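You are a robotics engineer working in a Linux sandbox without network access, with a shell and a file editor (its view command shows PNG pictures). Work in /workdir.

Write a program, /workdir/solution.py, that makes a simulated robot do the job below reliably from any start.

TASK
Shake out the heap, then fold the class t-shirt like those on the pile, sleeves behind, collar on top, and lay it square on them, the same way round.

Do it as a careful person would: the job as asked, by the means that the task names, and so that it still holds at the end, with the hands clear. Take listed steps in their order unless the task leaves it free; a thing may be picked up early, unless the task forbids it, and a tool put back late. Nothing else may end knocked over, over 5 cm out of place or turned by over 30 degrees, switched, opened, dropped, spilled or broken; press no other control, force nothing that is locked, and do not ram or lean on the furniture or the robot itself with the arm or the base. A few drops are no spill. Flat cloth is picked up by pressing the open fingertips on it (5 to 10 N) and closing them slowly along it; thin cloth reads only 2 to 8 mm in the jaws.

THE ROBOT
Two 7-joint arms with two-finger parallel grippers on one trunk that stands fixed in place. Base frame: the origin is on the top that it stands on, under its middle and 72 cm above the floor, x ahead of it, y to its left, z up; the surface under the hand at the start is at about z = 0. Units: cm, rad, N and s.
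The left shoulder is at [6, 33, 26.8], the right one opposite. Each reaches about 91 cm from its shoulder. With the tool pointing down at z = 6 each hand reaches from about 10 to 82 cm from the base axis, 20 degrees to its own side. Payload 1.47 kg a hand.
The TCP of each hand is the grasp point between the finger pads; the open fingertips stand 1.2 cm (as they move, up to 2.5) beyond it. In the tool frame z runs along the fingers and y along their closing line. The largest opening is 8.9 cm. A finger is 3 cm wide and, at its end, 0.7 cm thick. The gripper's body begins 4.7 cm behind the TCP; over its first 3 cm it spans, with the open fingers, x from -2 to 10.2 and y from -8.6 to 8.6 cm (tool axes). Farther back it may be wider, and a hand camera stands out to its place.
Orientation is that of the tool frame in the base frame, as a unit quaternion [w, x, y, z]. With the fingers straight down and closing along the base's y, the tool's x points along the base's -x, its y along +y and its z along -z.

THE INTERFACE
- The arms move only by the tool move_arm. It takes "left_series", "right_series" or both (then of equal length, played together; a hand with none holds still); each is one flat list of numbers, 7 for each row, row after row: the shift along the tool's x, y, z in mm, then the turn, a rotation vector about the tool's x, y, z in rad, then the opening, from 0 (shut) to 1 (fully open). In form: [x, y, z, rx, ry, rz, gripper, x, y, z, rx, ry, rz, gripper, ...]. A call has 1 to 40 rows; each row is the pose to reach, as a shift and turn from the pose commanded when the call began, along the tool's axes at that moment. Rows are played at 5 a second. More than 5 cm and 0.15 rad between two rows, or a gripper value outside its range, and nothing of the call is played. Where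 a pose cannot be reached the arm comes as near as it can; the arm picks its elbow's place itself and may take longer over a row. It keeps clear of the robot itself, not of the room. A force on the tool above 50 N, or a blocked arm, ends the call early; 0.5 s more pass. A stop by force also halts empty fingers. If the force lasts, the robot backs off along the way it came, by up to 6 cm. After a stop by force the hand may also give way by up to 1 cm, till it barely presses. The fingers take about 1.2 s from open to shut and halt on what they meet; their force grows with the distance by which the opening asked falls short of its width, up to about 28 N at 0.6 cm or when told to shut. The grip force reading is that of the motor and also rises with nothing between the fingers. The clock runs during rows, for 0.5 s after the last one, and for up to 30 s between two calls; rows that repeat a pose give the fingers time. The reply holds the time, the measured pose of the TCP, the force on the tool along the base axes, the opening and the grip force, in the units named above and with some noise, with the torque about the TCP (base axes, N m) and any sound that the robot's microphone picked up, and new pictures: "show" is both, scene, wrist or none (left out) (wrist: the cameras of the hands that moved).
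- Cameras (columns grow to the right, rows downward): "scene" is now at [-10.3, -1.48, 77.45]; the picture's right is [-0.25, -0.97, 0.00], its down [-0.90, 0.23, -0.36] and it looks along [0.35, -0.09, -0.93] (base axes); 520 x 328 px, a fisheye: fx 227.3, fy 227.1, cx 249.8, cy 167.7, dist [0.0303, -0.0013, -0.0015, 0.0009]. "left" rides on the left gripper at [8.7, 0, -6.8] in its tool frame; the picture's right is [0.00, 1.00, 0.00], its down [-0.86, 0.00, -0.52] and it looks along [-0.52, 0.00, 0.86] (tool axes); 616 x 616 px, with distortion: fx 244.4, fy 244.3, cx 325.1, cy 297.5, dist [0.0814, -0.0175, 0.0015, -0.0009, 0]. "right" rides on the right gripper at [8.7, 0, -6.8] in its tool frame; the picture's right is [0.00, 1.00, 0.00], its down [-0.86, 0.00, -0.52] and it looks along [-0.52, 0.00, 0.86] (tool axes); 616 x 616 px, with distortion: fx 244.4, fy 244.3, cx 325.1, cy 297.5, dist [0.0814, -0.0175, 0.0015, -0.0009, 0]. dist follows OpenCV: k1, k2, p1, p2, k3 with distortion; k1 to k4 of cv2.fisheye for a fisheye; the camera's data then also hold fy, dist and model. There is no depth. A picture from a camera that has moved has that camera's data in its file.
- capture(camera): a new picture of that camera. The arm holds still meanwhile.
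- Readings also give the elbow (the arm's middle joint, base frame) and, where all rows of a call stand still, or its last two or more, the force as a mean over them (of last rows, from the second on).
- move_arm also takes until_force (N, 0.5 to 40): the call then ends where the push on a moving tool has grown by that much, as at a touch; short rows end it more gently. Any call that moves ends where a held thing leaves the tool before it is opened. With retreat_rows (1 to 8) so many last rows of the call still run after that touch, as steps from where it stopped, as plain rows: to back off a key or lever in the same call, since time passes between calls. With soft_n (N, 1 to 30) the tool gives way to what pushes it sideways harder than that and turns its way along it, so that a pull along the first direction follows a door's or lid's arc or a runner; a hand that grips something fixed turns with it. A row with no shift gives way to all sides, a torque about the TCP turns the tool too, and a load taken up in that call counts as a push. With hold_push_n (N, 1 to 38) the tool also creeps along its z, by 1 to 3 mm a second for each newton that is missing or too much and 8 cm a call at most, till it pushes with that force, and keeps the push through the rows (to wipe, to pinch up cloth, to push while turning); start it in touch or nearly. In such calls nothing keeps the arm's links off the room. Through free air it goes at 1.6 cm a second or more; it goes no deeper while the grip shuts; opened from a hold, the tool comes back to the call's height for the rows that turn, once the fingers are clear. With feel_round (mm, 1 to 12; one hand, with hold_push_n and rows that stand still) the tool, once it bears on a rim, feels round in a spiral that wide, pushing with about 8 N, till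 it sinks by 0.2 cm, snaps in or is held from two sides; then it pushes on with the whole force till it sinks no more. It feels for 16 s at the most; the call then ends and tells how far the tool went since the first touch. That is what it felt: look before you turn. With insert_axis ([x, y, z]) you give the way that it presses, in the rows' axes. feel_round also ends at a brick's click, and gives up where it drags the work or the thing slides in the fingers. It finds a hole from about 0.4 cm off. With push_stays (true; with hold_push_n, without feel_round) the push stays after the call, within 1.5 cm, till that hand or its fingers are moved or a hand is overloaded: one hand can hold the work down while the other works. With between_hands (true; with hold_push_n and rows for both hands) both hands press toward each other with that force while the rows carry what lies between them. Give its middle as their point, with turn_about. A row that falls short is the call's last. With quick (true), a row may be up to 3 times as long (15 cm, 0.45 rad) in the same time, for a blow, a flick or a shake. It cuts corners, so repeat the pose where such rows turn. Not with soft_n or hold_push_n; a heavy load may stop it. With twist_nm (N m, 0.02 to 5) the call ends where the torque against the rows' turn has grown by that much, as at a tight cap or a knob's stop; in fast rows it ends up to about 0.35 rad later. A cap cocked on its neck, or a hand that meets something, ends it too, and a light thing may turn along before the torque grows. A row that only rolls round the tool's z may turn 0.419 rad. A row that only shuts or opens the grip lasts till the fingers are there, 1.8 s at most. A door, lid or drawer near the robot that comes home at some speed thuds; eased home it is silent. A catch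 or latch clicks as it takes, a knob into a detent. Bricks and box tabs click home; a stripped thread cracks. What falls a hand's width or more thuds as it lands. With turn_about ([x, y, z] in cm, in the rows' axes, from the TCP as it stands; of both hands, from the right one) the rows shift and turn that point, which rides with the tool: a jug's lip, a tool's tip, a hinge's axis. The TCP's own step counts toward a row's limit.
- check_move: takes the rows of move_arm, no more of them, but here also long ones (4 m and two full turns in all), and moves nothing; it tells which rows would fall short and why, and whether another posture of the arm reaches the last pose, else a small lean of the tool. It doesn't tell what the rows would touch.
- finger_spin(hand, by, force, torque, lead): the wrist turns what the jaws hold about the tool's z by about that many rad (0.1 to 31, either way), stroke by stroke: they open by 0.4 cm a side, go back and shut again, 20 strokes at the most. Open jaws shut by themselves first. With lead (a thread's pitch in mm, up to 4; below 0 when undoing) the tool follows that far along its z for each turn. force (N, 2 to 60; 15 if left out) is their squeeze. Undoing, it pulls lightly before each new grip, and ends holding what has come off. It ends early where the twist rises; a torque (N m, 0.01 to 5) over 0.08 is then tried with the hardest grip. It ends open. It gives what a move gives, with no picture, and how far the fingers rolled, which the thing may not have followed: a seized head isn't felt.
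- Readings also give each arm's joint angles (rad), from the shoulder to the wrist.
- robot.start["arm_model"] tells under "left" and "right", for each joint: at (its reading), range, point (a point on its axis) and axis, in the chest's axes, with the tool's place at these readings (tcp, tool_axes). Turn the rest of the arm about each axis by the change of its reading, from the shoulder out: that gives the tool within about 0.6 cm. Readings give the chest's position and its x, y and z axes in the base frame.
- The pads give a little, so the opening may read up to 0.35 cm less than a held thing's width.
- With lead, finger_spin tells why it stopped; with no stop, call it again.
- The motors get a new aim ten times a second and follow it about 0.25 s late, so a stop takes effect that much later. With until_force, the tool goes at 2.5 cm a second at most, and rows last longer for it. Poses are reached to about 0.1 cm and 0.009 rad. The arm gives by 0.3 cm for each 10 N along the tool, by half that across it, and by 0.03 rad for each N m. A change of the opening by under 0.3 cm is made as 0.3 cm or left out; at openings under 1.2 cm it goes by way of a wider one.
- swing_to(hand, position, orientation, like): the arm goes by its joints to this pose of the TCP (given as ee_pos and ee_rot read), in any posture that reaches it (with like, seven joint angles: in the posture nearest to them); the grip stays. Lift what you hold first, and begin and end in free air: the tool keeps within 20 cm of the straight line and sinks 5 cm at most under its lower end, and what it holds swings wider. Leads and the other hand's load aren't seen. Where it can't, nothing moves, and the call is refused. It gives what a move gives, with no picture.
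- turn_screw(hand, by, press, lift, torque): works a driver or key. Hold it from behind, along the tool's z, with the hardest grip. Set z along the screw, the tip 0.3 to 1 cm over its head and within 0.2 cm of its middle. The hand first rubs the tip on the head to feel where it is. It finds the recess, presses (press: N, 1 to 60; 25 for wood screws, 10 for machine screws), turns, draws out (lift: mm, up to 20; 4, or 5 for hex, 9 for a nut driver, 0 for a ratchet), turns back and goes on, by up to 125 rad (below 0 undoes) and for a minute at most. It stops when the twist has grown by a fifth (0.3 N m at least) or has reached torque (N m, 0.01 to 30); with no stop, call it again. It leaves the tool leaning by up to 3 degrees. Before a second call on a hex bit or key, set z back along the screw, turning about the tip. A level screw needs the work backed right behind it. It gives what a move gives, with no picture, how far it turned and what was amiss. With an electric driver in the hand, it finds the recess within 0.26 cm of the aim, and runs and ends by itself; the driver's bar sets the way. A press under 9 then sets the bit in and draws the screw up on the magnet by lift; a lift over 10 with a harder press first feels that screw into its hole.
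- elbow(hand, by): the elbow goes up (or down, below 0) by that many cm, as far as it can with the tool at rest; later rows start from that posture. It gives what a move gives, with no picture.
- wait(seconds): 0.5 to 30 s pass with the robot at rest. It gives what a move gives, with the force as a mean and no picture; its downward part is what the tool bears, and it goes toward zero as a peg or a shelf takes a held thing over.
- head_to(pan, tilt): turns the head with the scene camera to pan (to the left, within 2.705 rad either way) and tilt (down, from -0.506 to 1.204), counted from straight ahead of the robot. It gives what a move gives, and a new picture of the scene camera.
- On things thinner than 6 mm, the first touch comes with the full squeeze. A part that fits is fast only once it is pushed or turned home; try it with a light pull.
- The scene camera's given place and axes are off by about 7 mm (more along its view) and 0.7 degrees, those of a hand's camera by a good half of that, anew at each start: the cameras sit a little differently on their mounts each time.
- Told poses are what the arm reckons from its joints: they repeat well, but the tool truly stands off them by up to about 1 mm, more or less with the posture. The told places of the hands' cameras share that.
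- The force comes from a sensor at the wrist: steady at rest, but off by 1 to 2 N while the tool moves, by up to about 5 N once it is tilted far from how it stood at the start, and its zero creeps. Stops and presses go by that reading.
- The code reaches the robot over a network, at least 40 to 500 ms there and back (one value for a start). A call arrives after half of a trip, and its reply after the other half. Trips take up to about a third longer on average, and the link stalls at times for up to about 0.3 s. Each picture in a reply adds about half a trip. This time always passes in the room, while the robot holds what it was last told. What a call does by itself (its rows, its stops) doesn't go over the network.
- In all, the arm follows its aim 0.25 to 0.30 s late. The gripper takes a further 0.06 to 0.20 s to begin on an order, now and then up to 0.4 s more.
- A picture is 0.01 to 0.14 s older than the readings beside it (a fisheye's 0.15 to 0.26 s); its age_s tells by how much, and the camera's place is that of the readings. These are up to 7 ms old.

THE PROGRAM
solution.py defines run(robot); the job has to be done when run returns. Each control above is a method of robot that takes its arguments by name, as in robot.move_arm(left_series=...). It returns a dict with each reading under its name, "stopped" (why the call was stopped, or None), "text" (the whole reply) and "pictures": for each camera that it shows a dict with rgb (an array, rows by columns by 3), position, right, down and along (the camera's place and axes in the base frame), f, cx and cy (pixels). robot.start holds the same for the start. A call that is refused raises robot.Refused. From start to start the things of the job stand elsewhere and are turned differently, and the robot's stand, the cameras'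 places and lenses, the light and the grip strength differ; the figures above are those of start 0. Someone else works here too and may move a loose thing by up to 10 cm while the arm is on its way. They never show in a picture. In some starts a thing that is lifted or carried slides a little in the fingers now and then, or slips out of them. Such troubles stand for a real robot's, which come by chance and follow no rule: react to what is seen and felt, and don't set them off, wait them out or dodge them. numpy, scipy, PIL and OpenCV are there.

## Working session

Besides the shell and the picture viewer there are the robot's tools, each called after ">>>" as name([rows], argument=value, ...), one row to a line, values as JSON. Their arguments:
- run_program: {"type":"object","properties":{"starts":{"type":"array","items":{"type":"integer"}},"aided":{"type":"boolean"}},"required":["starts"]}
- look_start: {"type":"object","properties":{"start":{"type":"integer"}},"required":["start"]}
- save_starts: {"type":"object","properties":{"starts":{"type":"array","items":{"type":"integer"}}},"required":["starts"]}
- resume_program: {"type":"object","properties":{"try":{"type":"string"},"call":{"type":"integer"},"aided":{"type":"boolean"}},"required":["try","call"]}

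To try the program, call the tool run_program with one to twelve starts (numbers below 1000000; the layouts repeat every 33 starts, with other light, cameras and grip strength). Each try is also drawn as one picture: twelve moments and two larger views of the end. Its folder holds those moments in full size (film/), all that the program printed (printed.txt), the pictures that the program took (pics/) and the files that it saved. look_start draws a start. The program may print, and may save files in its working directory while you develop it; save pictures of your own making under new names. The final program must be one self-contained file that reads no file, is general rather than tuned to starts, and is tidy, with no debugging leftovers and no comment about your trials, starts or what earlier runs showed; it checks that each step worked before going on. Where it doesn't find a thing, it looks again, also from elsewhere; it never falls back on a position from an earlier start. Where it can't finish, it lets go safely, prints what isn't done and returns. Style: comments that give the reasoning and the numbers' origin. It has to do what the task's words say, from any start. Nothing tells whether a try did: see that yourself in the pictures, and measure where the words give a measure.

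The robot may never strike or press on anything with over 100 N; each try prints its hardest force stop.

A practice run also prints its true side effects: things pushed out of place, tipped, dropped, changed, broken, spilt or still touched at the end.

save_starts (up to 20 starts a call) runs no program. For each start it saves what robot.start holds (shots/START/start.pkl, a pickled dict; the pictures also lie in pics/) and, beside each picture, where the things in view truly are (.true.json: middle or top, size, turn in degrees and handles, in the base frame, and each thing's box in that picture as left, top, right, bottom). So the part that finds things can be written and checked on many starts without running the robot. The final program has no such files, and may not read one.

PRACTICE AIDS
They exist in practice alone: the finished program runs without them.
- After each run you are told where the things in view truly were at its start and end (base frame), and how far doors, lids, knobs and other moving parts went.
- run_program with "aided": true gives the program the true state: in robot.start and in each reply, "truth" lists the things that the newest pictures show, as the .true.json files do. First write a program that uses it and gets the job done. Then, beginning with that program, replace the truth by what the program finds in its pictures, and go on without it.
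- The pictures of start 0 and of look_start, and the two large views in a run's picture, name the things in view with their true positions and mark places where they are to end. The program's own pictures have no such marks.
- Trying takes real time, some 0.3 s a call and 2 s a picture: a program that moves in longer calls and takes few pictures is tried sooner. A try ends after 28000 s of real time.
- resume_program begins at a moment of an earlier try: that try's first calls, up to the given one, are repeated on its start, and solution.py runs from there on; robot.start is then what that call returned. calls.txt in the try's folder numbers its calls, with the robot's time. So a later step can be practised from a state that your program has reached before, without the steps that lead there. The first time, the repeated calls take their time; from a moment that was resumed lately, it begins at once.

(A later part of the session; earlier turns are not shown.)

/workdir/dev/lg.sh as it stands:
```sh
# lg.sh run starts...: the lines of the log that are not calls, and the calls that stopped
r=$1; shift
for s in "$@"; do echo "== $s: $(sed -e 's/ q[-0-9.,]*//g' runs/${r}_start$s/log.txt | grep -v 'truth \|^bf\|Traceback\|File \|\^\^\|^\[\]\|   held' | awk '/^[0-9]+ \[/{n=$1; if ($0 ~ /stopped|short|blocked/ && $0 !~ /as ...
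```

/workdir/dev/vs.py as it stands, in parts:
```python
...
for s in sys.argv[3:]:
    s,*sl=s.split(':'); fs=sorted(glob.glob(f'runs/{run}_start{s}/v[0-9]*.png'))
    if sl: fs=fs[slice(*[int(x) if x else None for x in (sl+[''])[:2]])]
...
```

View /workdir/v/a.jpg

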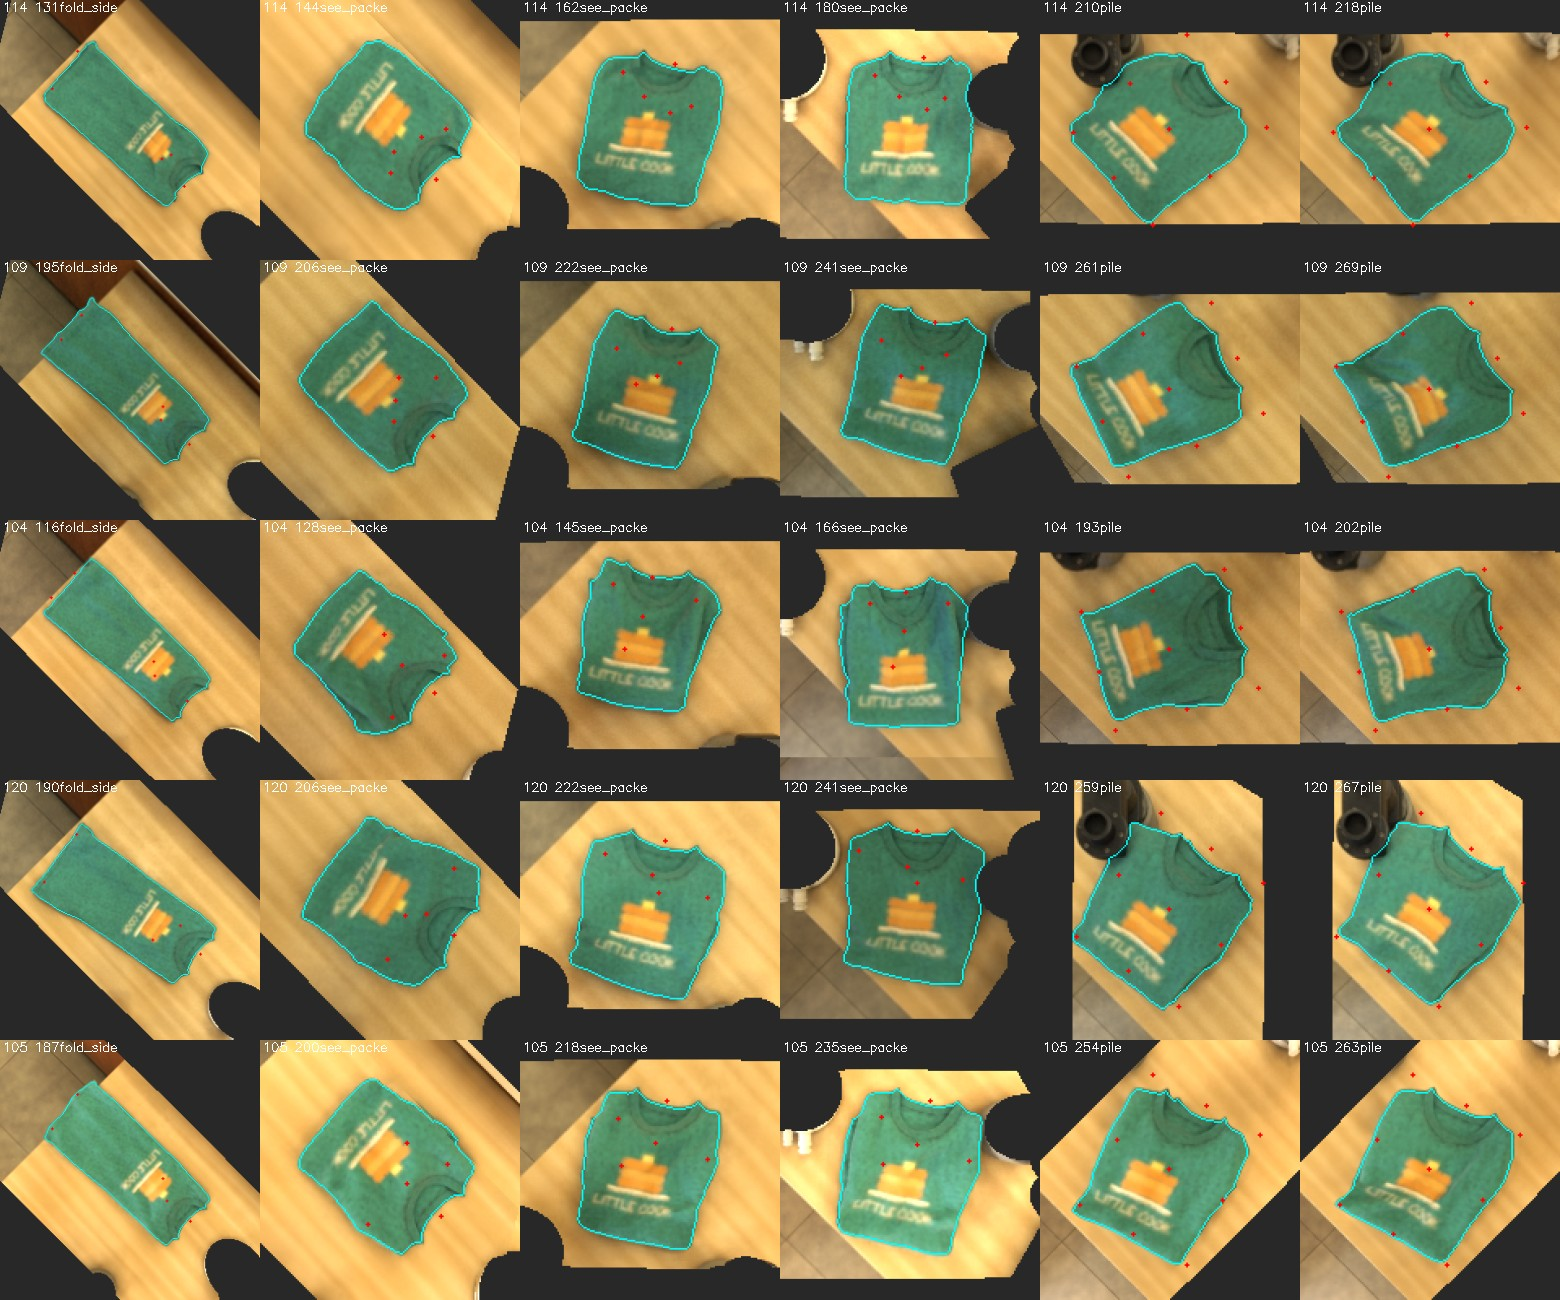

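View /workdir/runs/027_start109/film.png

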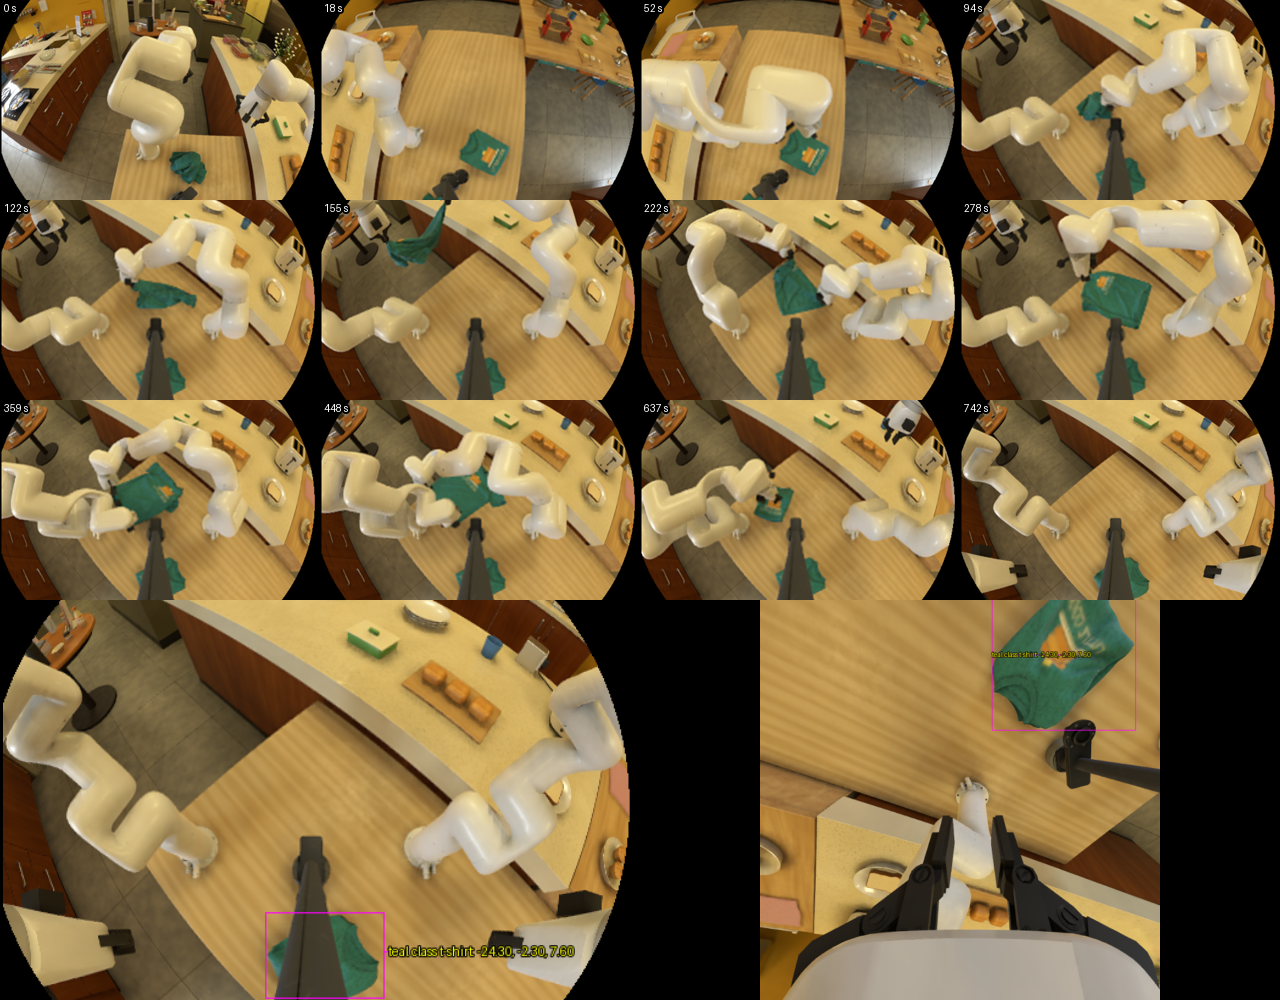

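```bash
cd /workdir; sh dev/lg.sh 027 112 | cut -c1-3800; echo; sh dev/lg.sh 027 103 | cut -c1-3500; echo; awk '/^[0-9]+ \[/{n=$1} n>=170 && n<=186' runs/027_start104/log.txt | cut -c1-330
```

```text
== 112: @9 pile;@23 pile -22.0,-9.8 -31.0 21.6,17.8,5.9;@23 final L-1: 32,20 -108 L1: 19,-24 48 S1: 21,-15 51 S-1: 40,-18 135;@58 diag;@69 room lay_by_hem lr 1 0.2 lean0 0.26;@83 hem [-1] 24.7;@87 notflat t=202 42.4,28.6 print 25 -14.4,-2.3 13,13,14,15,15,15,16,18,14 11,13,14,15,15,14,15,15,15 rough 8;@96 sleeves 1 print 25;@121 hem [1] 30.1;@126 FLAT t=299 41.3,31.5 print 26 -13.2,-0.0 16,16,16,16,16,16,18,19,18 15,16,16,16,16,16,21,20,19 rough 5;@138 side 25.3,25.5,25.4,30.7,28.2 rough 4;@149 side 19.2,19.0,18.1,17.9,17.8 rough 4;@162 packet 29,-14 49 LW 23.0,19.7 w 18.8,18.8,20.2,20.9,20.6 out 0.3,0.7 fill 0.95 pr 1.4,1.2 rough 6;@168 pile -22.0,-9.7 -31.2 21.6,17.8,5.9;@168 station -5.0,13.6 177;@180 packet 20,12 166 LW 23.1,20.1 w 18.9,19.2,20.1,20.9,20.9 out 0.2,0.5 fill 0.93 pr 1.3,1.3 rough 5;@180 room push l 1 -0.8 lean0 0.00;@198 packet -5,14 179 LW 22.9,19.1 w 18.5,19.0,19.5,19.8,20.0 out 0.2,0.7 fill 0.96 pr 2.0,1.4 rough 6;@198 room lifting_ways lr 29 -0.0 lean0 0.11;@198 lack lr 2.6;205 [2892 t=458.0 c=44] follow<travel right hand out of reach, approached as far as the arm can: row 10 (row 10: the arm would meet the other arm; short by 3.1 cm and 0.;209 [2943 t=464.0 c=44] follow<travel right hand out of reach, approached as far as the arm can: row 2 (row 2: the arm would meet the other arm; short by 3.4 cm and 0.17;@209 SAYS At 464 s: a hand falls short of where it is sent.;@216 packet -6,14 -91 LW 19.1,21.0 w 20.5,21.0,20.8,21.3,20.0 out 0.2,0.8 fill 0.97 pr 1.6,-1.0 rough 6 is not of the pile's size;@244 diag;@265 hem [-1] 27.7;@273 notflat t=613 41.9,32.2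 print 0 16,16,16,16,16,17,22,20,18 16,16,16,16,16,16,20,19,18 rough 4;@280 sleeves -1 print 0;@290 room lay_by_hem lr 4 -0.7 lean0 0.09;@302 hem [1] 30.0;@308 FLAT t=698 40.9,31.5 print 26 -13.4,0.2 15,16,16,16,16,20,20,20,19 15,16,16,16,16,16,19,19,18 rough 5;@318 side 25.5,25.1,24.9,27.9,27.6 rough 5;@328 side 19.3,18.2,17.3,16.8,16.3 rough 4;@340 packet 28,-13 46 LW 23.2,19.4 w 18.2,18.4,19.8,20.4,19.1 out 0.1,0.7 fill 0.93 pr 1.4,0.7 rough 6;@346 pile -21.9,-9.8 -31.0 21.7,17.8,5.9;@346 station -2.4,15.0 168;@358 packet 20,12 169 LW 23.4,19.4 w 18.0,18.0,19.9,20.8,20.4 out 0.3,1.4 fill 0.94 pr 1.2,0.6 rough 6;@375 packet -2,15 168 LW 23.3,18.9 w 17.4,17.5,19.4,20.1,18.7 out 0.1,1.1 fill 0.94 pr 1.7,0.7 rough 6;@375 room lifting_ways lr 30 0.3 lean0 0.12;@394 ONPILE t=887 off -2.0,0.9 ext 10.5,12.5 13.6,9.9 w 18.4,19.3,20.8,22.3,21.7 rough 6 does not lie square on the pile is not of the pile's size;@394 END corners 6.5,10.6,-12.1,9.0,-12.8,-8.0,7.6,-9.3 own 7.1,9.1,4.8,-3.9,2.3,5.0,4.2,0.7 neck 8.9,-0.2 top 10.9;@403 ONPILE t=904 off 0.2,-0.2 ext 11.3,12.0 12.3,10.6 w 18.3,18.6,20.1,22.4,21.7 rough 7 is not of the pile's size;@403 END corners 8.2,9.4,-11.1,8.5,-11.6,-8.4,8.7,-9.8 own 7.1,9.3,5.5,-4.3,3.2,4.7,4.8,0.9 neck 9.8,-0.7 top 10.7;@403 FAULT ["is not of the pile's size"];@403 SAYS Not done: the folded shirt is not of the pile's size.;

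== 103: @10 pile;@27 pile -17.4,-13.6 -24.4 21.3,17.6,5.9;@27 final L-1: 32,20 -108 L1: 19,-24 48 S1: 22,-15 51 S-1: 40,-18 135;@66 diag;@83 sleeves -1 print 17;@100 sleeves -1 print 17;@109 room lay_by_hem lr 4 -1.3 lean0 0.06;@122 hem [1] 31.0;@126 FLAT t=292 41.2,31.8 print 25 -11.6,0.1 16,16,16,16,16,16,18,19,20 16,16,16,16,16,16,18,21,20 rough 5;@138 side 24.6,24.5,24.5,26.2,28.5 rough 5;145 [2215 t=339.7 c=37] tuck_under<fold_side stopped in row 2 (right hand): the arm was blocked (forearm on something outside); the commanded pose is now the measured one;@145 SAYS At 340 s: stopped in row 2 (right hand): the arm was blocked (forearm on something outside); the commanded pose is now the measured one.;@189 diag;@204 sleeves -1 print 0;@230 hem [-1] 25.0;@234 notflat t=525 41.8,29.0 print 0 14,14,14,15,15,15,15,14,14 14,14,14,15,15,14,17,18,13 rough 8;@241 sleeves -1 print 0;@260 hem [1] 30.8;@265 FLAT t=616 41.3,31.9 print 24 -11.8,-0.4 16,16,16,16,16,16,17,20,20 16,16,16,16,16,16,20,20,21 rough 6;@278 side 24.5,23.8,22.5,26.6,28.2 rough 6;@292 side 19.7,19.1,18.1,17.5,17.7 rough 5;@306 packet 27,-14 47 LW 22.6,20.4 w 18.3,19.9,20.9,22.0,20.0 out 0.2,1.6 fill 0.93 pr 1.9,-1.5 rough 8;@312 pile -17.4,-13.5 -25.2 21.3,17.6,5.9;@312 station -5.0,13.6 177;@324 packet 18,11 169 LW 23.1,20.6 w 18.2,19.7,21.4,22.7,20.2 out 0.0,1.5 fill 0.92 pr 1.8,-1.7 rough 6;@324 room push l 1 -1.6 lean0 0.00;@342 packet -4,15 -179 LW 24.0,20.0 w 18.5,19.5,21.0,21.8,19.8 out 0.3,1.7 fill 0.93 pr 2.8,-0.6 rough 7;@342 room lifting_ways lr 30 -0.5 lean0 0.13;@342 lack lr 2.1;357 [4828 t=791.9 c=54] follow<travel right hand out of reach, approached as far as the arm can: row 3 (row 3: the arm would meet the robot's body; short by 2.3 cm and 0;358 [4834 t=792.9 c=54] follow<travel right hand out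 of reach, approached as far as the arm can: row 1 (row 1: the arm would meet the robot's body; short by 2.4 cm and 0;@358 SAYS At 793 s: a hand falls short of where it is sent.;360 [4849 t=795.5 c=54] follow<travel right hand out of reach, approached as far as the arm can: row 1 (row 1: the arm would meet the robot's body; short by 0.9 cm and 0;362 [4857 t=797.3 c=54] follow<travel right hand out of reach, approached as far as the arm can: row 1 (row 1: the arm would meet the robot's body; short by 0.9 cm and 0;@362 SAYS At 797 s: a hand falls short of where it is sent.;363 [4867 t=799.0 c=54] follow<travel right hand out of reach, approached as far as the arm can: row 1 (row 1: the arm would meet the robot's body; short by 1.8 cm and 0;365 [4878 t=801.0 c=54] follow<travel right hand out of reach, approached as far as the arm can: row 1 (row 1: the arm would meet the robot's body; short by 1.8 cm and 0;@365 SAYS At 801 s: a hand falls short of where it is sent.;366 [4885 t=802.2 c=55] follow<travel right hand out of reach, approached as far as the arm can: row 1 (row 1: the arm would meet the robot's body; short by 5.4 cm and 0;367 [4890 t=803.0 c=55] follow<travel right hand out of reach, approached as far as the arm can: row 1 (row 1: the arm would meet the robot's body; short by 5.4 cm and 0;@367 SAYS At 803 s: a hand falls short of where it is sent.;368 [4897 t=804.0 c=55] follow<travel right hand out of reach, approached as far as the arm can: row 1 (row 1: the arm would meet the robot's body; short by 5.5 cm and 0;370 [4908 t=805.9 c=55] follow<travel right hand out of reach, approached as far as the arm can: row 1 (row 1: the arm would meet the robot's body; s

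170 [2765 t=425.3 c=38] set_elbow<set_elbows L -13.0,12.2,23.0,-0.0,0.0,-0.0 w2.96 F-0 q1.3,-1.0,0.7,2.5,0.6,1.5,1.7 R 29.5,-37.8,42.9,-0.2,0.0,0.0 w2.96 F0 q0.0,-0.7,-0.1,1.9,-0.1,1.9,0.1  
171 [2776 t=426.9 c=38] swing<set_elbow L -13.0,12.2,23.0,-0.0,0.0,-0.0 w2.96 F-0 q1.3,-1.0,0.7,2.5,0.6,1.5,1.7 R 29.5,-37.8,42.9,-0.2,0.0,0.0 w3.01 F0 q-0.5,-0.7,0.1,1.9,0.1,1.9,-0.1  
172 [2786 t=428.6 c=38] set_elbow<set_elbows L -13.0,12.2,23.0,-0.0,0.0,-0.0 w2.96 F-0 q1.3,-1.0,0.7,2.5,0.6,1.5,1.7 R 29.5,-37.8,42.9,-0.2,0.0,0.0 w2.96 F0 q-1.2,-0.8,0.4,1.9,0.3,2.0,-0.5  
173 [2802 t=431.2 c=38] follow<travel L -8.3,22.1,28.9,-0.6,0.0,-0.0 w4.16 F-1 q1.6,-1.2,0.4,2.5,0.4,1.8,1.3 R 20.2,-22.1,37.7,1.6,-0.0,-0.0 w4.08 F0 q-0.3,-1.1,0.3,2.2,0.3,2.0,-1.6  
174 [2813 t=433.2 c=38] follow<travel L -10.1,24.7,29.0,-1.2,-0.0,0.0 w5.28 F-0 q1.9,-1.2,0.4,2.5,0.4,1.8,0.9 R 6.7,-15.1,32.5,3.4,0.0,-0.0 w5.2 F0 q0.5,-1.2,0.4,2.4,0.4,1.9,-2.6  
175 [2831 t=436.3 c=38] follow<travel L -14.1,21.1,9.0,-1.6,-0.0,-0.2 w6.08 F-0 q2.1,-1.0,0.8,3.0,0.6,1.0,0.6 R -15.8,7.4,9.3,4.5,0.2,0.2 w6.0 F1 q0.4,-0.4,1.8,2.3,0.2,0.7,-2.5  
176 [2836 t=437.4 c=38] set_elbow<set_elbows L -14.1,21.2,9.0,-1.6,-0.0,-0.2 w6.08 F-0 q2.1,-1.0,0.8,3.0,0.6,1.0,0.6 R -15.8,7.4,9.3,4.5,0.2,0.2 w6.0 F1 q0.4,-0.4,1.8,2.3,0.2,0.7,-2.5  
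177 [2845 t=438.9 c=38] set_elbow<set_elbows L -14.2,21.2,9.0,-1.6,-0.0,-0.2 w6.08 F-0 q2.1,-1.0,0.8,3.0,0.6,1.0,0.6 R -15.8,7.4,9.2,4.5,0.2,0.2 w6.0 F1 q0.4,-0.8,1.6,2.2,0.8,0.9,-2.9  
178 [2857 t=440.9 c=38] follow<travel L -14.0,21.3,0.9,-1.6,-0.0,-0.2 w6.08 F1 q2.4,-0.5,0.5,3.1,0.1,0.4,1.2 R -14.7,8.3,0.9,4.6,0.0,0.1 w6.0 F-0 q0.0,-0.6,2.1,2.3,0.8,0.6,-3.0  
179 [2867 t=442.0 c=38] set_elbow<set_elbows L -14.0,21.3,0.9,-1.6,-0.0,-0.2 w6.08 F1 q2.4,-0.5,0.5,3.2,0.1,0.4,1.2 R -14.7,8.3,0.9,4.6,0.0,0.1 w6.0 F-0 q0.0,-0.6,2.1,2.3,0.8,0.6,-3.0  
180 [2881 t=443.2 c=38] set_elbow<set_elbows L -14.0,21.3,0.9,-1.6,-0.0,-0.2 w6.08 F1 q2.4,-0.5,0.5,3.2,0.1,0.4,1.2 R -14.7,8.3,0.9,4.6,0.0,0.1 w6.0 F-0 q0.0,-0.6,2.1,2.3,0.8,0.6,-3.0  
181 [3026 t=451.6 c=38] pinch<lift_onto_pile L -15.6,20.6,0.2,-1.5,-0.0,-0.2 w0.88 F-1 q2.3,-0.4,0.6,3.1,0.1,0.2,1.2 R -15.0,8.4,0.4,4.6,0.0,0.1 w0.91 F12 q0.0,-0.6,2.1,2.3,0.8,0.6,-3.0  
182 [3044 t=452.4 c=38] pinch<lift_onto_pile L -15.9,20.4,0.5,-1.5,-0.0,-0.2 w0.88 F-0 q2.3,-0.4,0.6,3.1,0.1,0.2,1.2 R -15.0,8.4,0.6,4.6,0.0,0.1 w0.91 F2 q0.1,-0.6,2.1,2.3,0.8,0.5,-3.1 stopped in row 1 (left hand): the arm was blocked (hand on the other arm); the commanded pose is now the measured one 
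   held 0.88,0.91
183 [3090 t=454.8 c=38] lift_onto_pile<attempt L -13.9,21.3,20.9,-1.6,0.1,-0.2 w0.88 F-1 q2.4,-0.9,0.3,2.7,0.0,1.3,1.0 R -14.6,8.5,18.7,4.6,0.2,0.2 w0.91 F1 q0.6,-0.6,1.4,2.1,0.3,1.1,-2.8  right hand out of reach, approached as far as the arm can: row 8 (row 8: the arm would meet the robot's body; short by 2.3 cm and 0.017 rad)
184 [3108 t=456.2 c=38] set_elbow<set_elbows L -13.8,21.3,20.8,-1.6,0.1,-0.2 w0.88 F-1 q2.0,-1.1,0.6,2.7,0.4,1.4,0.7 R -14.7,8.5,18.7,4.6,0.2,0.2 w0.91 F1 q0.6,-0.6,1.4,2.1,0.3,1.1,-2.8  
185 [3123 t=457.5 c=38] set_elbow<set_elbows L -13.8,21.3,20.8,-1.6,0.1,-0.2 w0.88 F-1 q2.0,-1.1,0.6,2.7,0.4,1.4,0.7 R -14.6,8.5,18.7,4.6,0.2,0.2 w0.91 F1 q0.5,-0.8,1.4,2.1,0.6,1.1,-2.9  
186 [3215 t=463.9 c=38] lift_onto_pile<attempt L -11.3,-22.6,28.6,-2.8,0.4,-1.0 w0.83 F-0 q0.5,-0.9,1.5,2.3,0.3,0.1,-0.8 R -23.5,-26.4,28.4,3.6,0.8,-0.8 w0.88 F-2 q0.5,-1.0,1.6,1.5,0.5,2.6,-1.7  
```

```bash
cd /workdir; p(){ awk -v a=$2 -v b=$3 '/^[0-9]+ \[/{n=$1} n>=a && n<=b' runs/027_start$1/log.txt | grep -v truth | sed -e 's/ \[[0-9]* t=[0-9.]* c=[0-9]*\]//; s/ w[0-9.]* F-*[0-9]*//g; s/set_elbow<set_elbows/se/; s/follow<travel/tr/; s/out of reach, approached as far as the arm can//' | cut -c1-260; echo; }; p 112 198 209; p 103 342 358; p 114 186 196; p 103 140 146
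```

```text
198 tr L -7.9,20.6,23.0,-0.0,0.0,0.0 q2.3,-1.1,0.1,2.7,0.1,1.5,2.3 R 29.5,-37.7,43.1,-0.2,0.0,-0.0 q0.2,-0.7,-0.2,1.9,-0.1,1.9,0.2  
   packet -5,14 179 LW 22.9,19.1 w 18.5,19.0,19.5,19.8,20.0 out 0.2,0.7 fill 0.96 pr 2.0,1.4 rough 6
   room lifting_ways lr 29 -0.0 lean0 0.11
   lack lr 2.6
200 tr L -13.5,21.3,0.9,-4.7,0.0,-0.1 q2.8,-0.4,-0.2,3.1,-0.4,0.4,-1.8 R 29.5,-37.7,43.1,-0.2,0.0,-0.0 q0.2,-0.7,-0.2,1.9,-0.1,1.9,0.2  
201 se L -13.6,21.3,0.9,-4.7,-0.0,-0.1 q2.8,-0.4,-0.2,3.1,-0.4,0.4,-1.8 R 29.5,-37.7,43.0,-0.2,0.0,-0.0 q0.2,-0.7,-0.2,1.9,-0.1,1.9,0.2  
202 swing<set_elbow L -13.5,21.3,0.9,-4.7,-0.0,-0.1 q2.8,-0.4,-0.2,3.1,-0.4,0.4,-1.8 R 29.6,-37.7,43.0,-0.2,0.0,-0.0 q-0.4,-0.7,0.1,1.9,0.1,1.9,-0.1  
203 se L -13.5,21.3,0.9,-4.7,0.0,-0.1 q2.8,-0.4,-0.2,3.1,-0.4,0.4,-1.8 R 29.6,-37.7,43.0,-0.2,0.0,-0.0 q-1.1,-0.8,0.4,1.9,0.3,2.0,-0.5  
204 tr L -13.5,21.3,0.9,-4.7,-0.0,-0.1 q2.8,-0.4,-0.2,3.1,-0.4,0.4,-1.8 R 32.0,-12.1,38.5,1.7,0.1,-0.0 q-0.5,-0.7,0.7,1.9,0.4,1.7,-1.5  
205 tr L -13.5,21.3,0.9,-4.7,-0.0,-0.1 q2.8,-0.4,-0.2,3.1,-0.4,0.4,-1.8 R 3.3,6.5,29.8,3.6,-0.3,-0.4 q0.3,0.2,1.3,1.7,0.1,1.8,-2.0  right hand : row 10 (row 10: the arm would meet the other arm; short by 3.1 cm and 0.157 rad)
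206 se L -13.5,21.3,0.9,-4.7,-0.0,-0.1 q2.8,-0.4,-0.2,3.1,-0.4,0.4,-1.8 R 3.3,6.5,29.8,3.6,-0.3,-0.4 q0.6,0.1,0.9,1.7,0.2,1.8,-2.1  
207 swing<set_elbow L -13.5,21.3,0.9,-4.7,-0.0,-0.1 q2.8,-0.4,-0.2,3.1,-0.4,0.4,-1.8 R 3.3,6.5,29.8,3.6,-0.3,-0.4 q-0.6,-0.2,2.0,1.6,0.4,1.9,-2.3  
208 se L -13.5,21.3,0.9,-4.7,-0.0,-0.1 q2.8,-0.4,-0.2,3.1,-0.4,0.4,-1.8 R 3.3,6.5,29.8,3.6,-0.3,-0.4 q-0.5,-0.4,1.7,1.6,0.6,2.0,-2.4  
209 tr L -13.5,21.3,0.9,-4.7,-0.0,-0.1 q2.8,-0.4,-0.2,3.1,-0.4,0.4,-1.8 R 3.5,6.3,29.6,3.6,-0.3,-0.4 q-0.5,-0.4,1.7,1.6,0.5,2.0,-2.4  right hand : row 2 (row 2: the arm would meet the other arm; short by 3.4 cm and 0.175 rad)
SAYS At 464 s: a hand falls short of where it is sent.

342 tr L -8.0,13.5,23.1,-0.0,-0.0,0.0 q2.6,-0.9,-0.3,2.6,-0.2,1.4,2.4 R 29.5,-37.7,43.0,-0.2,-0.0,0.0 q0.2,-0.7,-0.2,1.9,-0.1,1.9,0.2  
   packet -4,15 -179 LW 24.0,20.0 w 18.5,19.5,21.0,21.8,19.8 out 0.3,1.7 fill 0.93 pr 2.8,-0.6 rough 7
   room lifting_ways lr 30 -0.5 lean0 0.13
   lack lr 2.1
344 se L -8.0,13.5,23.1,-0.0,-0.0,0.0 q2.4,-0.9,-0.2,2.6,-0.1,1.4,2.3 R 29.5,-37.7,43.0,-0.2,-0.0,0.0 q0.2,-0.7,-0.2,1.9,-0.1,1.9,0.2  
345 swing<set_elbow L -8.0,13.5,23.1,-0.0,-0.0,-0.0 q1.9,-0.9,0.2,2.6,0.2,1.4,2.0 R 29.5,-37.7,43.0,-0.2,-0.0,0.0 q0.2,-0.7,-0.2,1.9,-0.1,1.9,0.2  
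346 se L -8.0,13.5,23.0,-0.0,-0.0,-0.0 q1.3,-1.1,0.6,2.6,0.5,1.6,1.6 R 29.5,-37.7,43.0,-0.2,-0.0,0.0 q0.2,-0.7,-0.2,1.9,-0.1,1.9,0.2  
347 tr L -13.3,21.9,9.0,-4.7,0.0,-0.1 q2.7,-0.8,0.0,3.0,-0.1,0.9,-2.0 R 29.5,-37.7,43.0,-0.2,-0.0,0.0 q0.2,-0.7,-0.2,1.9,-0.1,1.9,0.2  
348 swing<set_elbow L -13.3,21.9,9.0,-4.7,0.0,-0.1 q2.5,-0.9,0.3,3.0,0.2,0.9,-2.1 R 29.5,-37.7,43.0,-0.2,-0.0,0.0 q0.2,-0.7,-0.2,1.9,-0.1,1.9,0.2  
349 se L -13.3,21.9,9.0,-4.7,0.0,-0.1 q2.0,-1.1,0.8,3.0,0.7,1.1,-2.6 R 29.5,-37.7,43.0,-0.2,-0.0,0.0 q0.2,-0.7,-0.2,1.9,-0.1,1.9,0.2  
350 tr L -13.2,21.9,1.0,-4.7,0.0,-0.1 q2.4,-0.5,0.5,3.1,0.3,0.4,-2.2 R 29.5,-37.7,43.0,-0.2,-0.0,0.0 q0.2,-0.7,-0.2,1.9,-0.1,1.9,0.2  
351 se L -13.2,21.8,1.0,-4.7,0.0,-0.1 q2.4,-0.5,0.5,3.1,0.3,0.4,-2.2 R 29.5,-37.7,43.0,-0.2,-0.0,0.0 q0.2,-0.7,-0.2,1.9,-0.1,1.9,0.2  
352 swing<set_elbow L -13.2,21.8,1.0,-4.7,0.0,-0.1 q2.4,-0.5,0.5,3.1,0.3,0.4,-2.2 R 29.5,-37.7,43.1,-0.2,-0.0,0.0 q-0.5,-0.7,0.1,1.9,0.1,1.9,-0.1  
353 se L -13.2,21.8,1.0,-4.7,0.0,-0.1 q2.4,-0.5,0.5,3.1,0.3,0.4,-2.2 R 29.5,-37.7,43.1,-0.2,-0.0,0.0 q-1.1,-0.8,0.4,1.9,0.3,2.0,-0.5  
354 tr L -13.2,21.8,1.0,-4.7,0.0,-0.1 q2.4,-0.5,0.5,3.1,0.3,0.4,-2.2 R 32.6,-12.3,38.5,1.7,0.0,-0.0 q-0.5,-0.7,0.7,1.9,0.4,1.8,-1.5  
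355 tr L -13.2,21.8,1.0,-4.7,0.0,-0.1 q2.4,-0.5,0.5,3.1,0.3,0.4,-2.2 R 6.0,8.1,34.3,3.5,-0.2,-0.2 q-0.3,-0.2,1.6,1.6,0.3,1.8,-2.2  
356 se L -13.2,21.8,1.0,-4.7,0.0,-0.1 q2.4,-0.5,0.5,3.1,0.3,0.4,-2.2 R 5.9,8.1,34.3,3.5,-0.2,-0.2 q-0.4,-0.7,1.3,1.5,0.7,2.1,-2.5  
357 tr L -13.2,21.8,0.9,-4.7,0.0,-0.1 q2.4,-0.5,0.5,3.1,0.3,0.4,-2.2 R -7.1,8.9,32.6,4.1,0.2,-0.5 q-1.1,-0.4,2.9,1.1,0.0,2.1,-2.3  right hand : row 3 (row 3: the arm would meet the robot's body; short by 2.3 cm and 0.105 rad)
358 tr L -13.2,21.8,0.9,-4.7,0.0,-0.1 q2.4,-0.5,0.5,3.1,0.3,0.4,-2.2 R -7.1,8.9,32.5,4.1,0.2,-0.5 q-1.1,-0.4,2.9,1.1,0.0,2.1,-2.3  right hand : row 1 (row 1: the arm would meet the robot's body; short by 2.4 cm and 0.105 rad)
SAYS At 793 s: a hand falls short of where it is sent.

186 tr L -10.1,20.5,29.0,-1.8,-0.0,-0.0 q2.2,-1.0,0.1,2.5,0.1,1.6,0.5 R 21.2,-21.6,37.7,2.2,0.0,-0.0 q-0.1,-1.0,0.3,2.2,0.3,1.9,-2.1  
187 se L -10.1,20.5,29.0,-1.8,-0.0,-0.0 q1.7,-1.1,0.4,2.5,0.4,1.7,0.1 R 21.2,-21.6,37.8,2.2,-0.0,-0.0 q-0.1,-1.0,0.3,2.2,0.3,1.9,-2.1  
188 tr L -12.0,20.8,29.0,-3.6,-0.0,-0.0 q2.3,-1.0,0.2,2.5,0.1,1.6,-1.2 R 7.6,-14.3,32.4,3.0,0.0,-0.0 q0.3,-1.3,0.5,2.4,0.5,2.0,-2.4  
189 se L -12.1,20.8,29.0,-3.6,-0.0,-0.0 q1.7,-1.1,0.5,2.5,0.4,1.7,-1.6 R 7.7,-14.3,32.4,3.0,0.0,-0.0 q0.3,-1.3,0.5,2.4,0.5,2.0,-2.4  
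190 tr L -13.5,21.1,9.0,-4.8,-0.0,-0.0 q2.2,-0.8,0.5,3.0,0.4,1.0,-2.5 R -15.4,2.2,11.9,4.4,0.3,0.0 q0.6,-0.4,1.6,2.2,0.2,1.0,-2.4  
191 se L -13.5,21.0,9.0,-4.8,-0.0,-0.0 q1.8,-1.1,0.9,2.9,0.9,1.2,-2.8 R -15.4,2.3,11.8,4.4,0.3,0.0 q0.6,-0.4,1.6,2.2,0.2,1.0,-2.4  
192 se L -13.5,21.0,9.0,-4.8,-0.0,-0.0 q1.8,-1.1,0.9,2.9,0.9,1.2,-2.8 R -15.4,2.3,11.8,4.4,0.3,0.0 q0.5,-0.8,1.5,2.2,0.6,1.2,-2.7  
193 tr L -13.3,21.3,1.0,-4.8,0.0,-0.0 q2.3,-0.5,0.5,3.1,0.4,0.5,-2.4 R -14.1,6.7,2.2,4.5,0.1,-0.1 q0.0,-0.7,1.9,2.2,0.8,1.0,-3.1  right hand : row 3 (row 3: the arm would meet the robot's body; short by 1.3 cm and 0.017 rad)
194 se L -13.3,21.3,1.0,-4.8,-0.0,-0.0 q2.3,-0.5,0.5,3.1,0.4,0.5,-2.4 R -14.1,6.6,2.2,4.5,0.1,-0.1 q0.0,-0.7,1.9,2.2,0.8,1.0,-3.1  
195 se L -13.3,21.3,1.0,-4.8,-0.0,-0.0 q2.3,-0.5,0.5,3.1,0.4,0.5,-2.4 R -14.1,6.6,2.2,4.5,0.1,-0.1 q0.0,-0.7,1.9,2.2,0.8,1.0,-3.1  
196 pinch<lift_onto_pile L -13.5,21.1,0.6,-4.7,-0.0,-0.0 q2.3,-0.4,0.5,3.1,0.4,0.4,-2.4 R -14.0,6.6,0.4,4.5,0.1,-0.1 q-0.0,-0.7,2.0,2.2,0.8,0.9,-3.1  

140 tr L 37.8,11.3,8.9,0.8,-0.0,0.0 q0.0,-0.1,0.6,2.5,0.1,0.7,1.4 R 13.7,-17.3,9.0,0.8,-0.1,-0.1 q0.8,-0.9,0.3,3.0,0.3,1.2,0.0  
141 tr L 38.1,11.2,0.4,0.8,0.0,0.0 q0.0,0.2,0.5,2.5,-0.2,0.5,1.6 R 13.6,-17.4,0.3,0.8,-0.1,-0.1 q0.8,-0.5,0.4,3.1,0.4,0.7,-0.0  
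142 pinch<tuck_under L 38.2,11.0,0.0,0.8,0.0,-0.0 q0.0,0.2,0.5,2.5,-0.2,0.4,1.6 R 13.6,-17.2,-0.0,0.8,-0.1,-0.1 q0.8,-0.5,0.4,3.1,0.4,0.6,-0.0  
143 pinch<tuck_under L 40.5,8.8,3.4,0.8,-0.0,0.0 q0.1,0.2,0.5,2.4,-0.2,0.6,1.6 R 16.4,-20.0,3.4,0.8,-0.2,-0.2 q0.6,-0.6,0.3,3.0,0.2,0.9,-0.1  
   held 0.35,0.35
144 tuck_under<fold_side L 49.2,1.1,15.0,0.8,-0.0,-0.0 q0.1,0.3,0.5,1.9,-0.2,1.0,1.6 R 24.8,-27.3,15.1,0.8,0.0,0.0 q0.3,-1.1,-0.1,3.0,-0.0,1.3,-0.5  
145 tuck_under<fold_side L 49.0,1.3,14.8,0.8,0.0,-0.0 q0.1,0.3,0.5,1.9,-0.2,1.0,1.6 R 24.8,-27.4,15.0,0.8,0.0,0.0 q1.5,-1.7,-0.8,2.9,-0.9,1.9,0.4 stopped in row 2 (right hand): the arm was blocked (forearm on something outside); the commanded pose is now the m
SAYS At 340 s: stopped in row 2 (right hand): the arm was blocked (forearm on something outside); the commanded pose is now the measured one.
146 se L 49.1,1.2,14.9,0.8,0.0,-0.0 q0.1,0.3,0.5,1.9,-0.2,1.0,1.6 R 24.8,-27.4,15.0,0.8,0.0,0.0 q0.5,-1.1,-0.2,3.0,-0.2,1.3,-0.4  
```

```bash
cd /workdir; cat > dev/vp.py <<'E'
import sys,glob,cv2,numpy as np,re
# vp.py run size pattern starts... : the top views whose names match
run=sys.argv[1]; H=int(sys.argv[2]); rows=[]; N=1560//H
for s in sys.argv[4:]:
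    for f in sorted(glob.glob(f'runs/{run}_start{s}/v[0-9]*.png')):
        if re.search(sys.argv[3],f.split('/')[-1]):
            im=cv2.resize(cv2.imread(f),(H,H),interpolation=cv2.INTER_AREA); cv2.putText(im,s+' '+f.split('/')[-1][4:-4],(2,11),0,.42,(255,255,255),1); rows.append(im)
rows+=[rows[0]*0]*(-len(rows)%N)
cv2.imwrite('v/a.jpg',np.vstack([np.hstack(rows[i:i+N]) for i in range(0,len(rows),N)]),[cv2.IMWRITE_JPEG_QUALITY,88])
E
python3 dev/vp.py 027 195 'spread|lay_flat' 109 120 105 103 114 99 106 117; sh dev/lg.sh 027 99 106 117 | cut -c1-1800
```

```text
== 99: @12 pile 30.3,-9.6 -128.7 21.3,17.6,5.9;@12 final L1: -55,16 -12 L-1: -18,1 153 S-1: -19,5 141 S1: -49,17 -6;@49 diag;@74 hem [-1] 33.3;@77 notflat t=199 44.2,39.0 print 18 -23.2,-5.3 17,19,20,20,20,18,15,6,6 18,19,19,19,20,18,17,14,10 rough 4;@83 sleeves 1 print 18;84 [1546 t=226.5 c=30] lay_down<spread stopped in row 11 (right hand): the held thing left the tool; the commanded pose is now the measured one ;@84 SAYS At 226 s: the cloth is not in the right hand.;112 [2090 t=294.9 c=32] follow<travel stopped in row 13 (left hand): the held thing left the tool; the commanded pose is now the measured one ;@112 SAYS At 295 s: the cloth is not in the left hand.;@148 diag;@165 sleeves -1 print 0;168 [2995 t=425.7 c=38] stretch<lay_down stopped in row 1 (left hand): the held thing left the tool; the commanded pose is now the measured one ;@168 SAYS At 426 s: the cloth is not in the left hand.;@190 OVERTIME;
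== 106: @12 pile 33.8,-6.4 -145.0 21.3,17.5,5.9;@12 final L1: -54,16 -12 L-1: -18,1 153 S-1: -20,8 144 S1: -48,17 -6;@64 diag;@83 sleeves 1 print 14;89 [1764 t=219.5 c=30] shake<lay_down right hand out of reach, approached as far as the arm can: row 2 (row 2: the arm is stretched; short by 1.3 cm and 0.0 rad);@121 diag;@148 hem [-1] 28.3;@151 notflat t=369 39.9,27.9 print 0 15,14,14,14,13,12,14,15,14 15,15,14,14,13,13,12,10,8 rough 6;@156 sleeves -1 print 0;@167 room lay_by_hem lr 6 -1.0 lean0 0.16;@175 OVERTIME;
== 117: @9 pile;@28 pile -19.8,-10.3 -46.7 21.5,17.7,5.9;@28 final L-1: 32,20 -108 L1: 19,-24 48 S1: 21,-15 51 S-1: 40,-18 135;67 [729 t=139.8 c=29] take_diagonal<lay_flat left hand out of reach, approached as far as the arm can: row 3 (row 3: joint 4 at its end (1 is at the shoulder); short by ;@88 diag;@97 room lay_by_hem lr 5 -1.7 lean0 0.05;@114 hem [1] 33.2;@116 notflat t=243 43.6,36.3 print 26 -23.2,-4.3 17,18,19,18,17,17,15,8,8 17,18,18,18,18,16,15,13,9 rough 7;@124 sleeves 1 print 26;@140 sleeves -1 print 26;@174 diag;@195 hem [1] 30.0;@200 notflat t=460 42.1,31.5 print 0 15,16,16,16,16,18,20,18,18 16,16,16,16,16,15,20,19,18 rough 6;@207 sleeves -1 print 0;@210 OVERTIME;
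```

View /workdir/v/a.jpg

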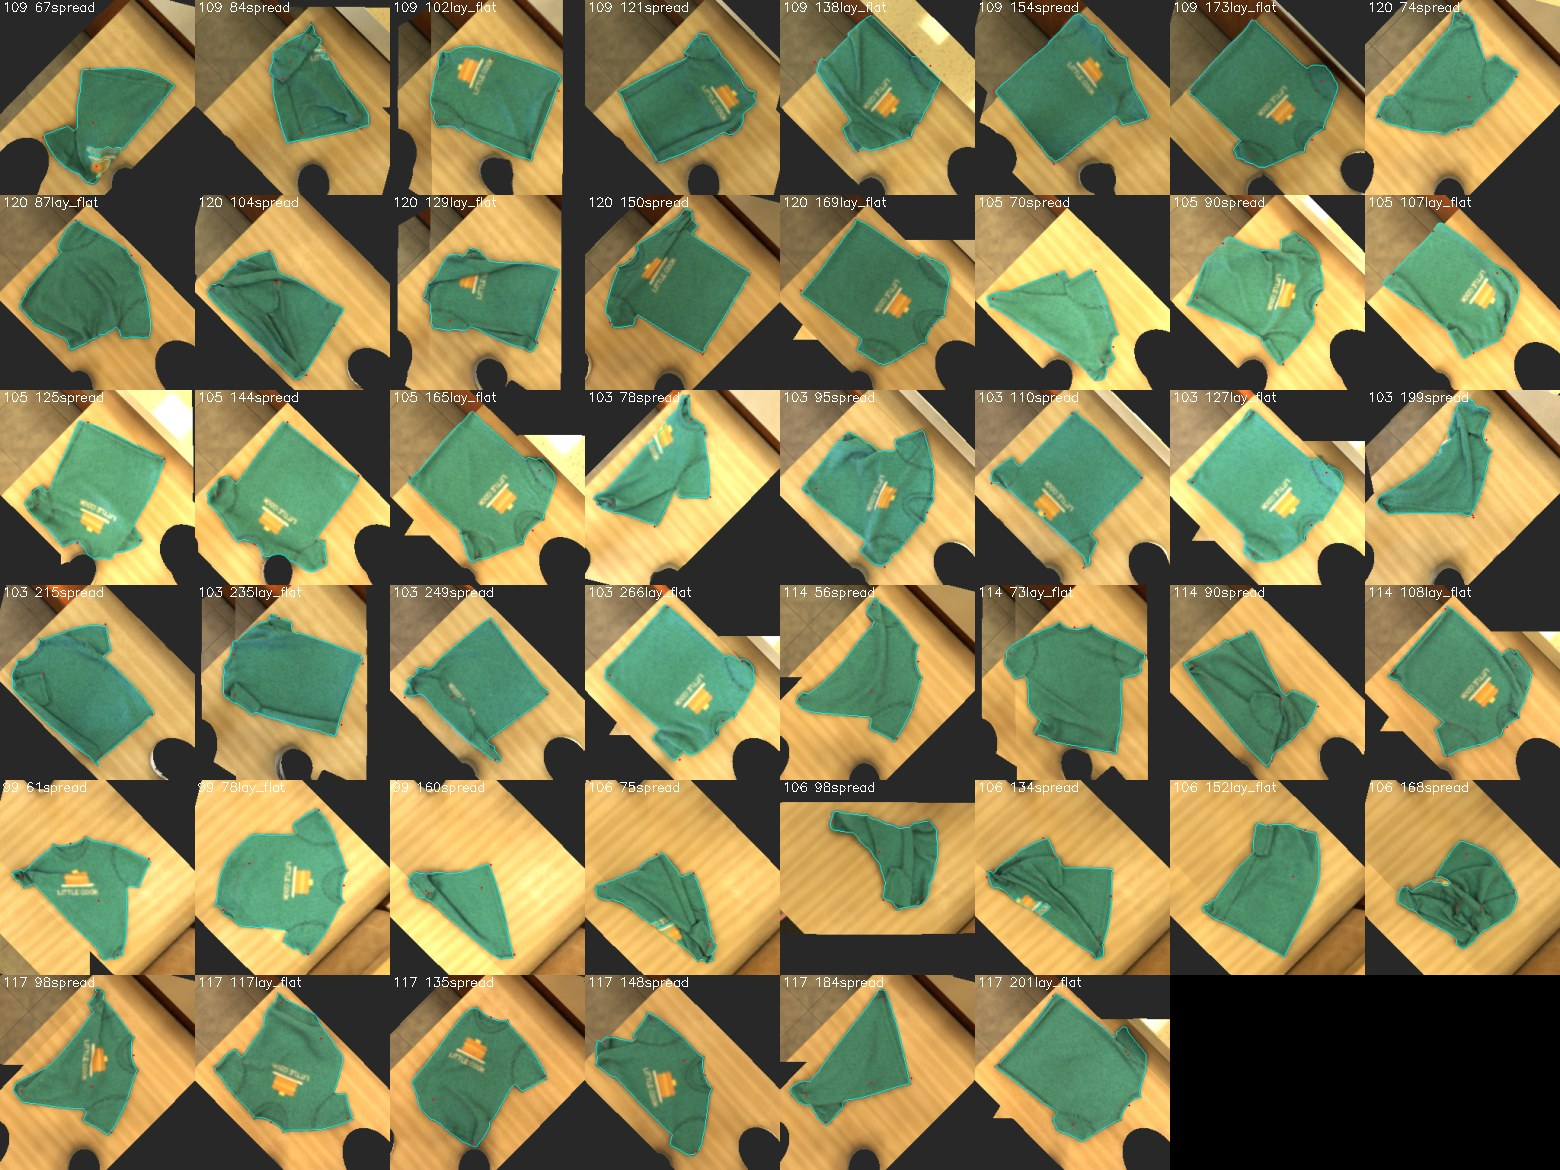

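```bash
cd /workdir; for r in $(ls runs | cut -d_ -f1 | sort -u); do echo -n "$r:$(ls runs/${r}_*/v*.pkl 2>/dev/null | wc -l)/$(ls runs/${r}_*/v*.png 2>/dev/null | wc -l) "; done; echo; grep 'truth' runs/027_start109/log.txt | sed -n 9,10p; ls runs/025_start*/v*.png | sed 's/.*_[0-9]*//' | sort | uniq -c;  ls runs/02[2-4]_start*/v*.png | sed 's/.*v[0-9]*_[0-9]*//' | sort | uniq -c
```

```text
002:0/0 004:0/0 005:0/0 006:0/0 007:0/0 008:0/0 009:0/47 010:0/105 011:0/0 012:0/120 013:0/3 014:0/3 015:0/1 016:0/3 017:0/5 018:0/0 019:0/0 020:0/3 021:0/6 022:0/99 023:0/0 024:195/195 025:0/0 026:64/64 027:189/189 
   truth look own [[28.2, 32.8, -1.4], [4.3, 13.0, 0.9], [19.2, -17.0, 1.4], [50.7, 9.1, -5.8]] neck [42.0, -7.1, 0.3] open 0.89 top 2.8 corners [[28.2, 32.8, -1.4], [4.3, 13.0, 0.9], [18.3, -18.0, 1.0], [53.4, 5.4, -0.4]]
   truth look own [[56.0, 2.3, 0.1], [33.2, 22.8, 0.2], [11.7, 3.6, 0.6], [35.9, -19.9, 0.6]] neck [16.8, -16.7, 0.2] open 0.93 top 2.9 corners [[56.0, 2.3, 0.1], [33.4, 23.8, 0.2], [7.1, -0.7, 1.0], [33.2, -25.4, 1.0]]
      1 end.png
     27 find_shir.png
     25 fold_side.png
     12 lay_by_he.png
     21 lay_flat.png
     21 open_out.png
     21 run.png
     23 see_packe.png
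     60 spread.png
     83 take_diag.pngls: cannot access 'runs/025_start*/v*.png': No such file or directory
```

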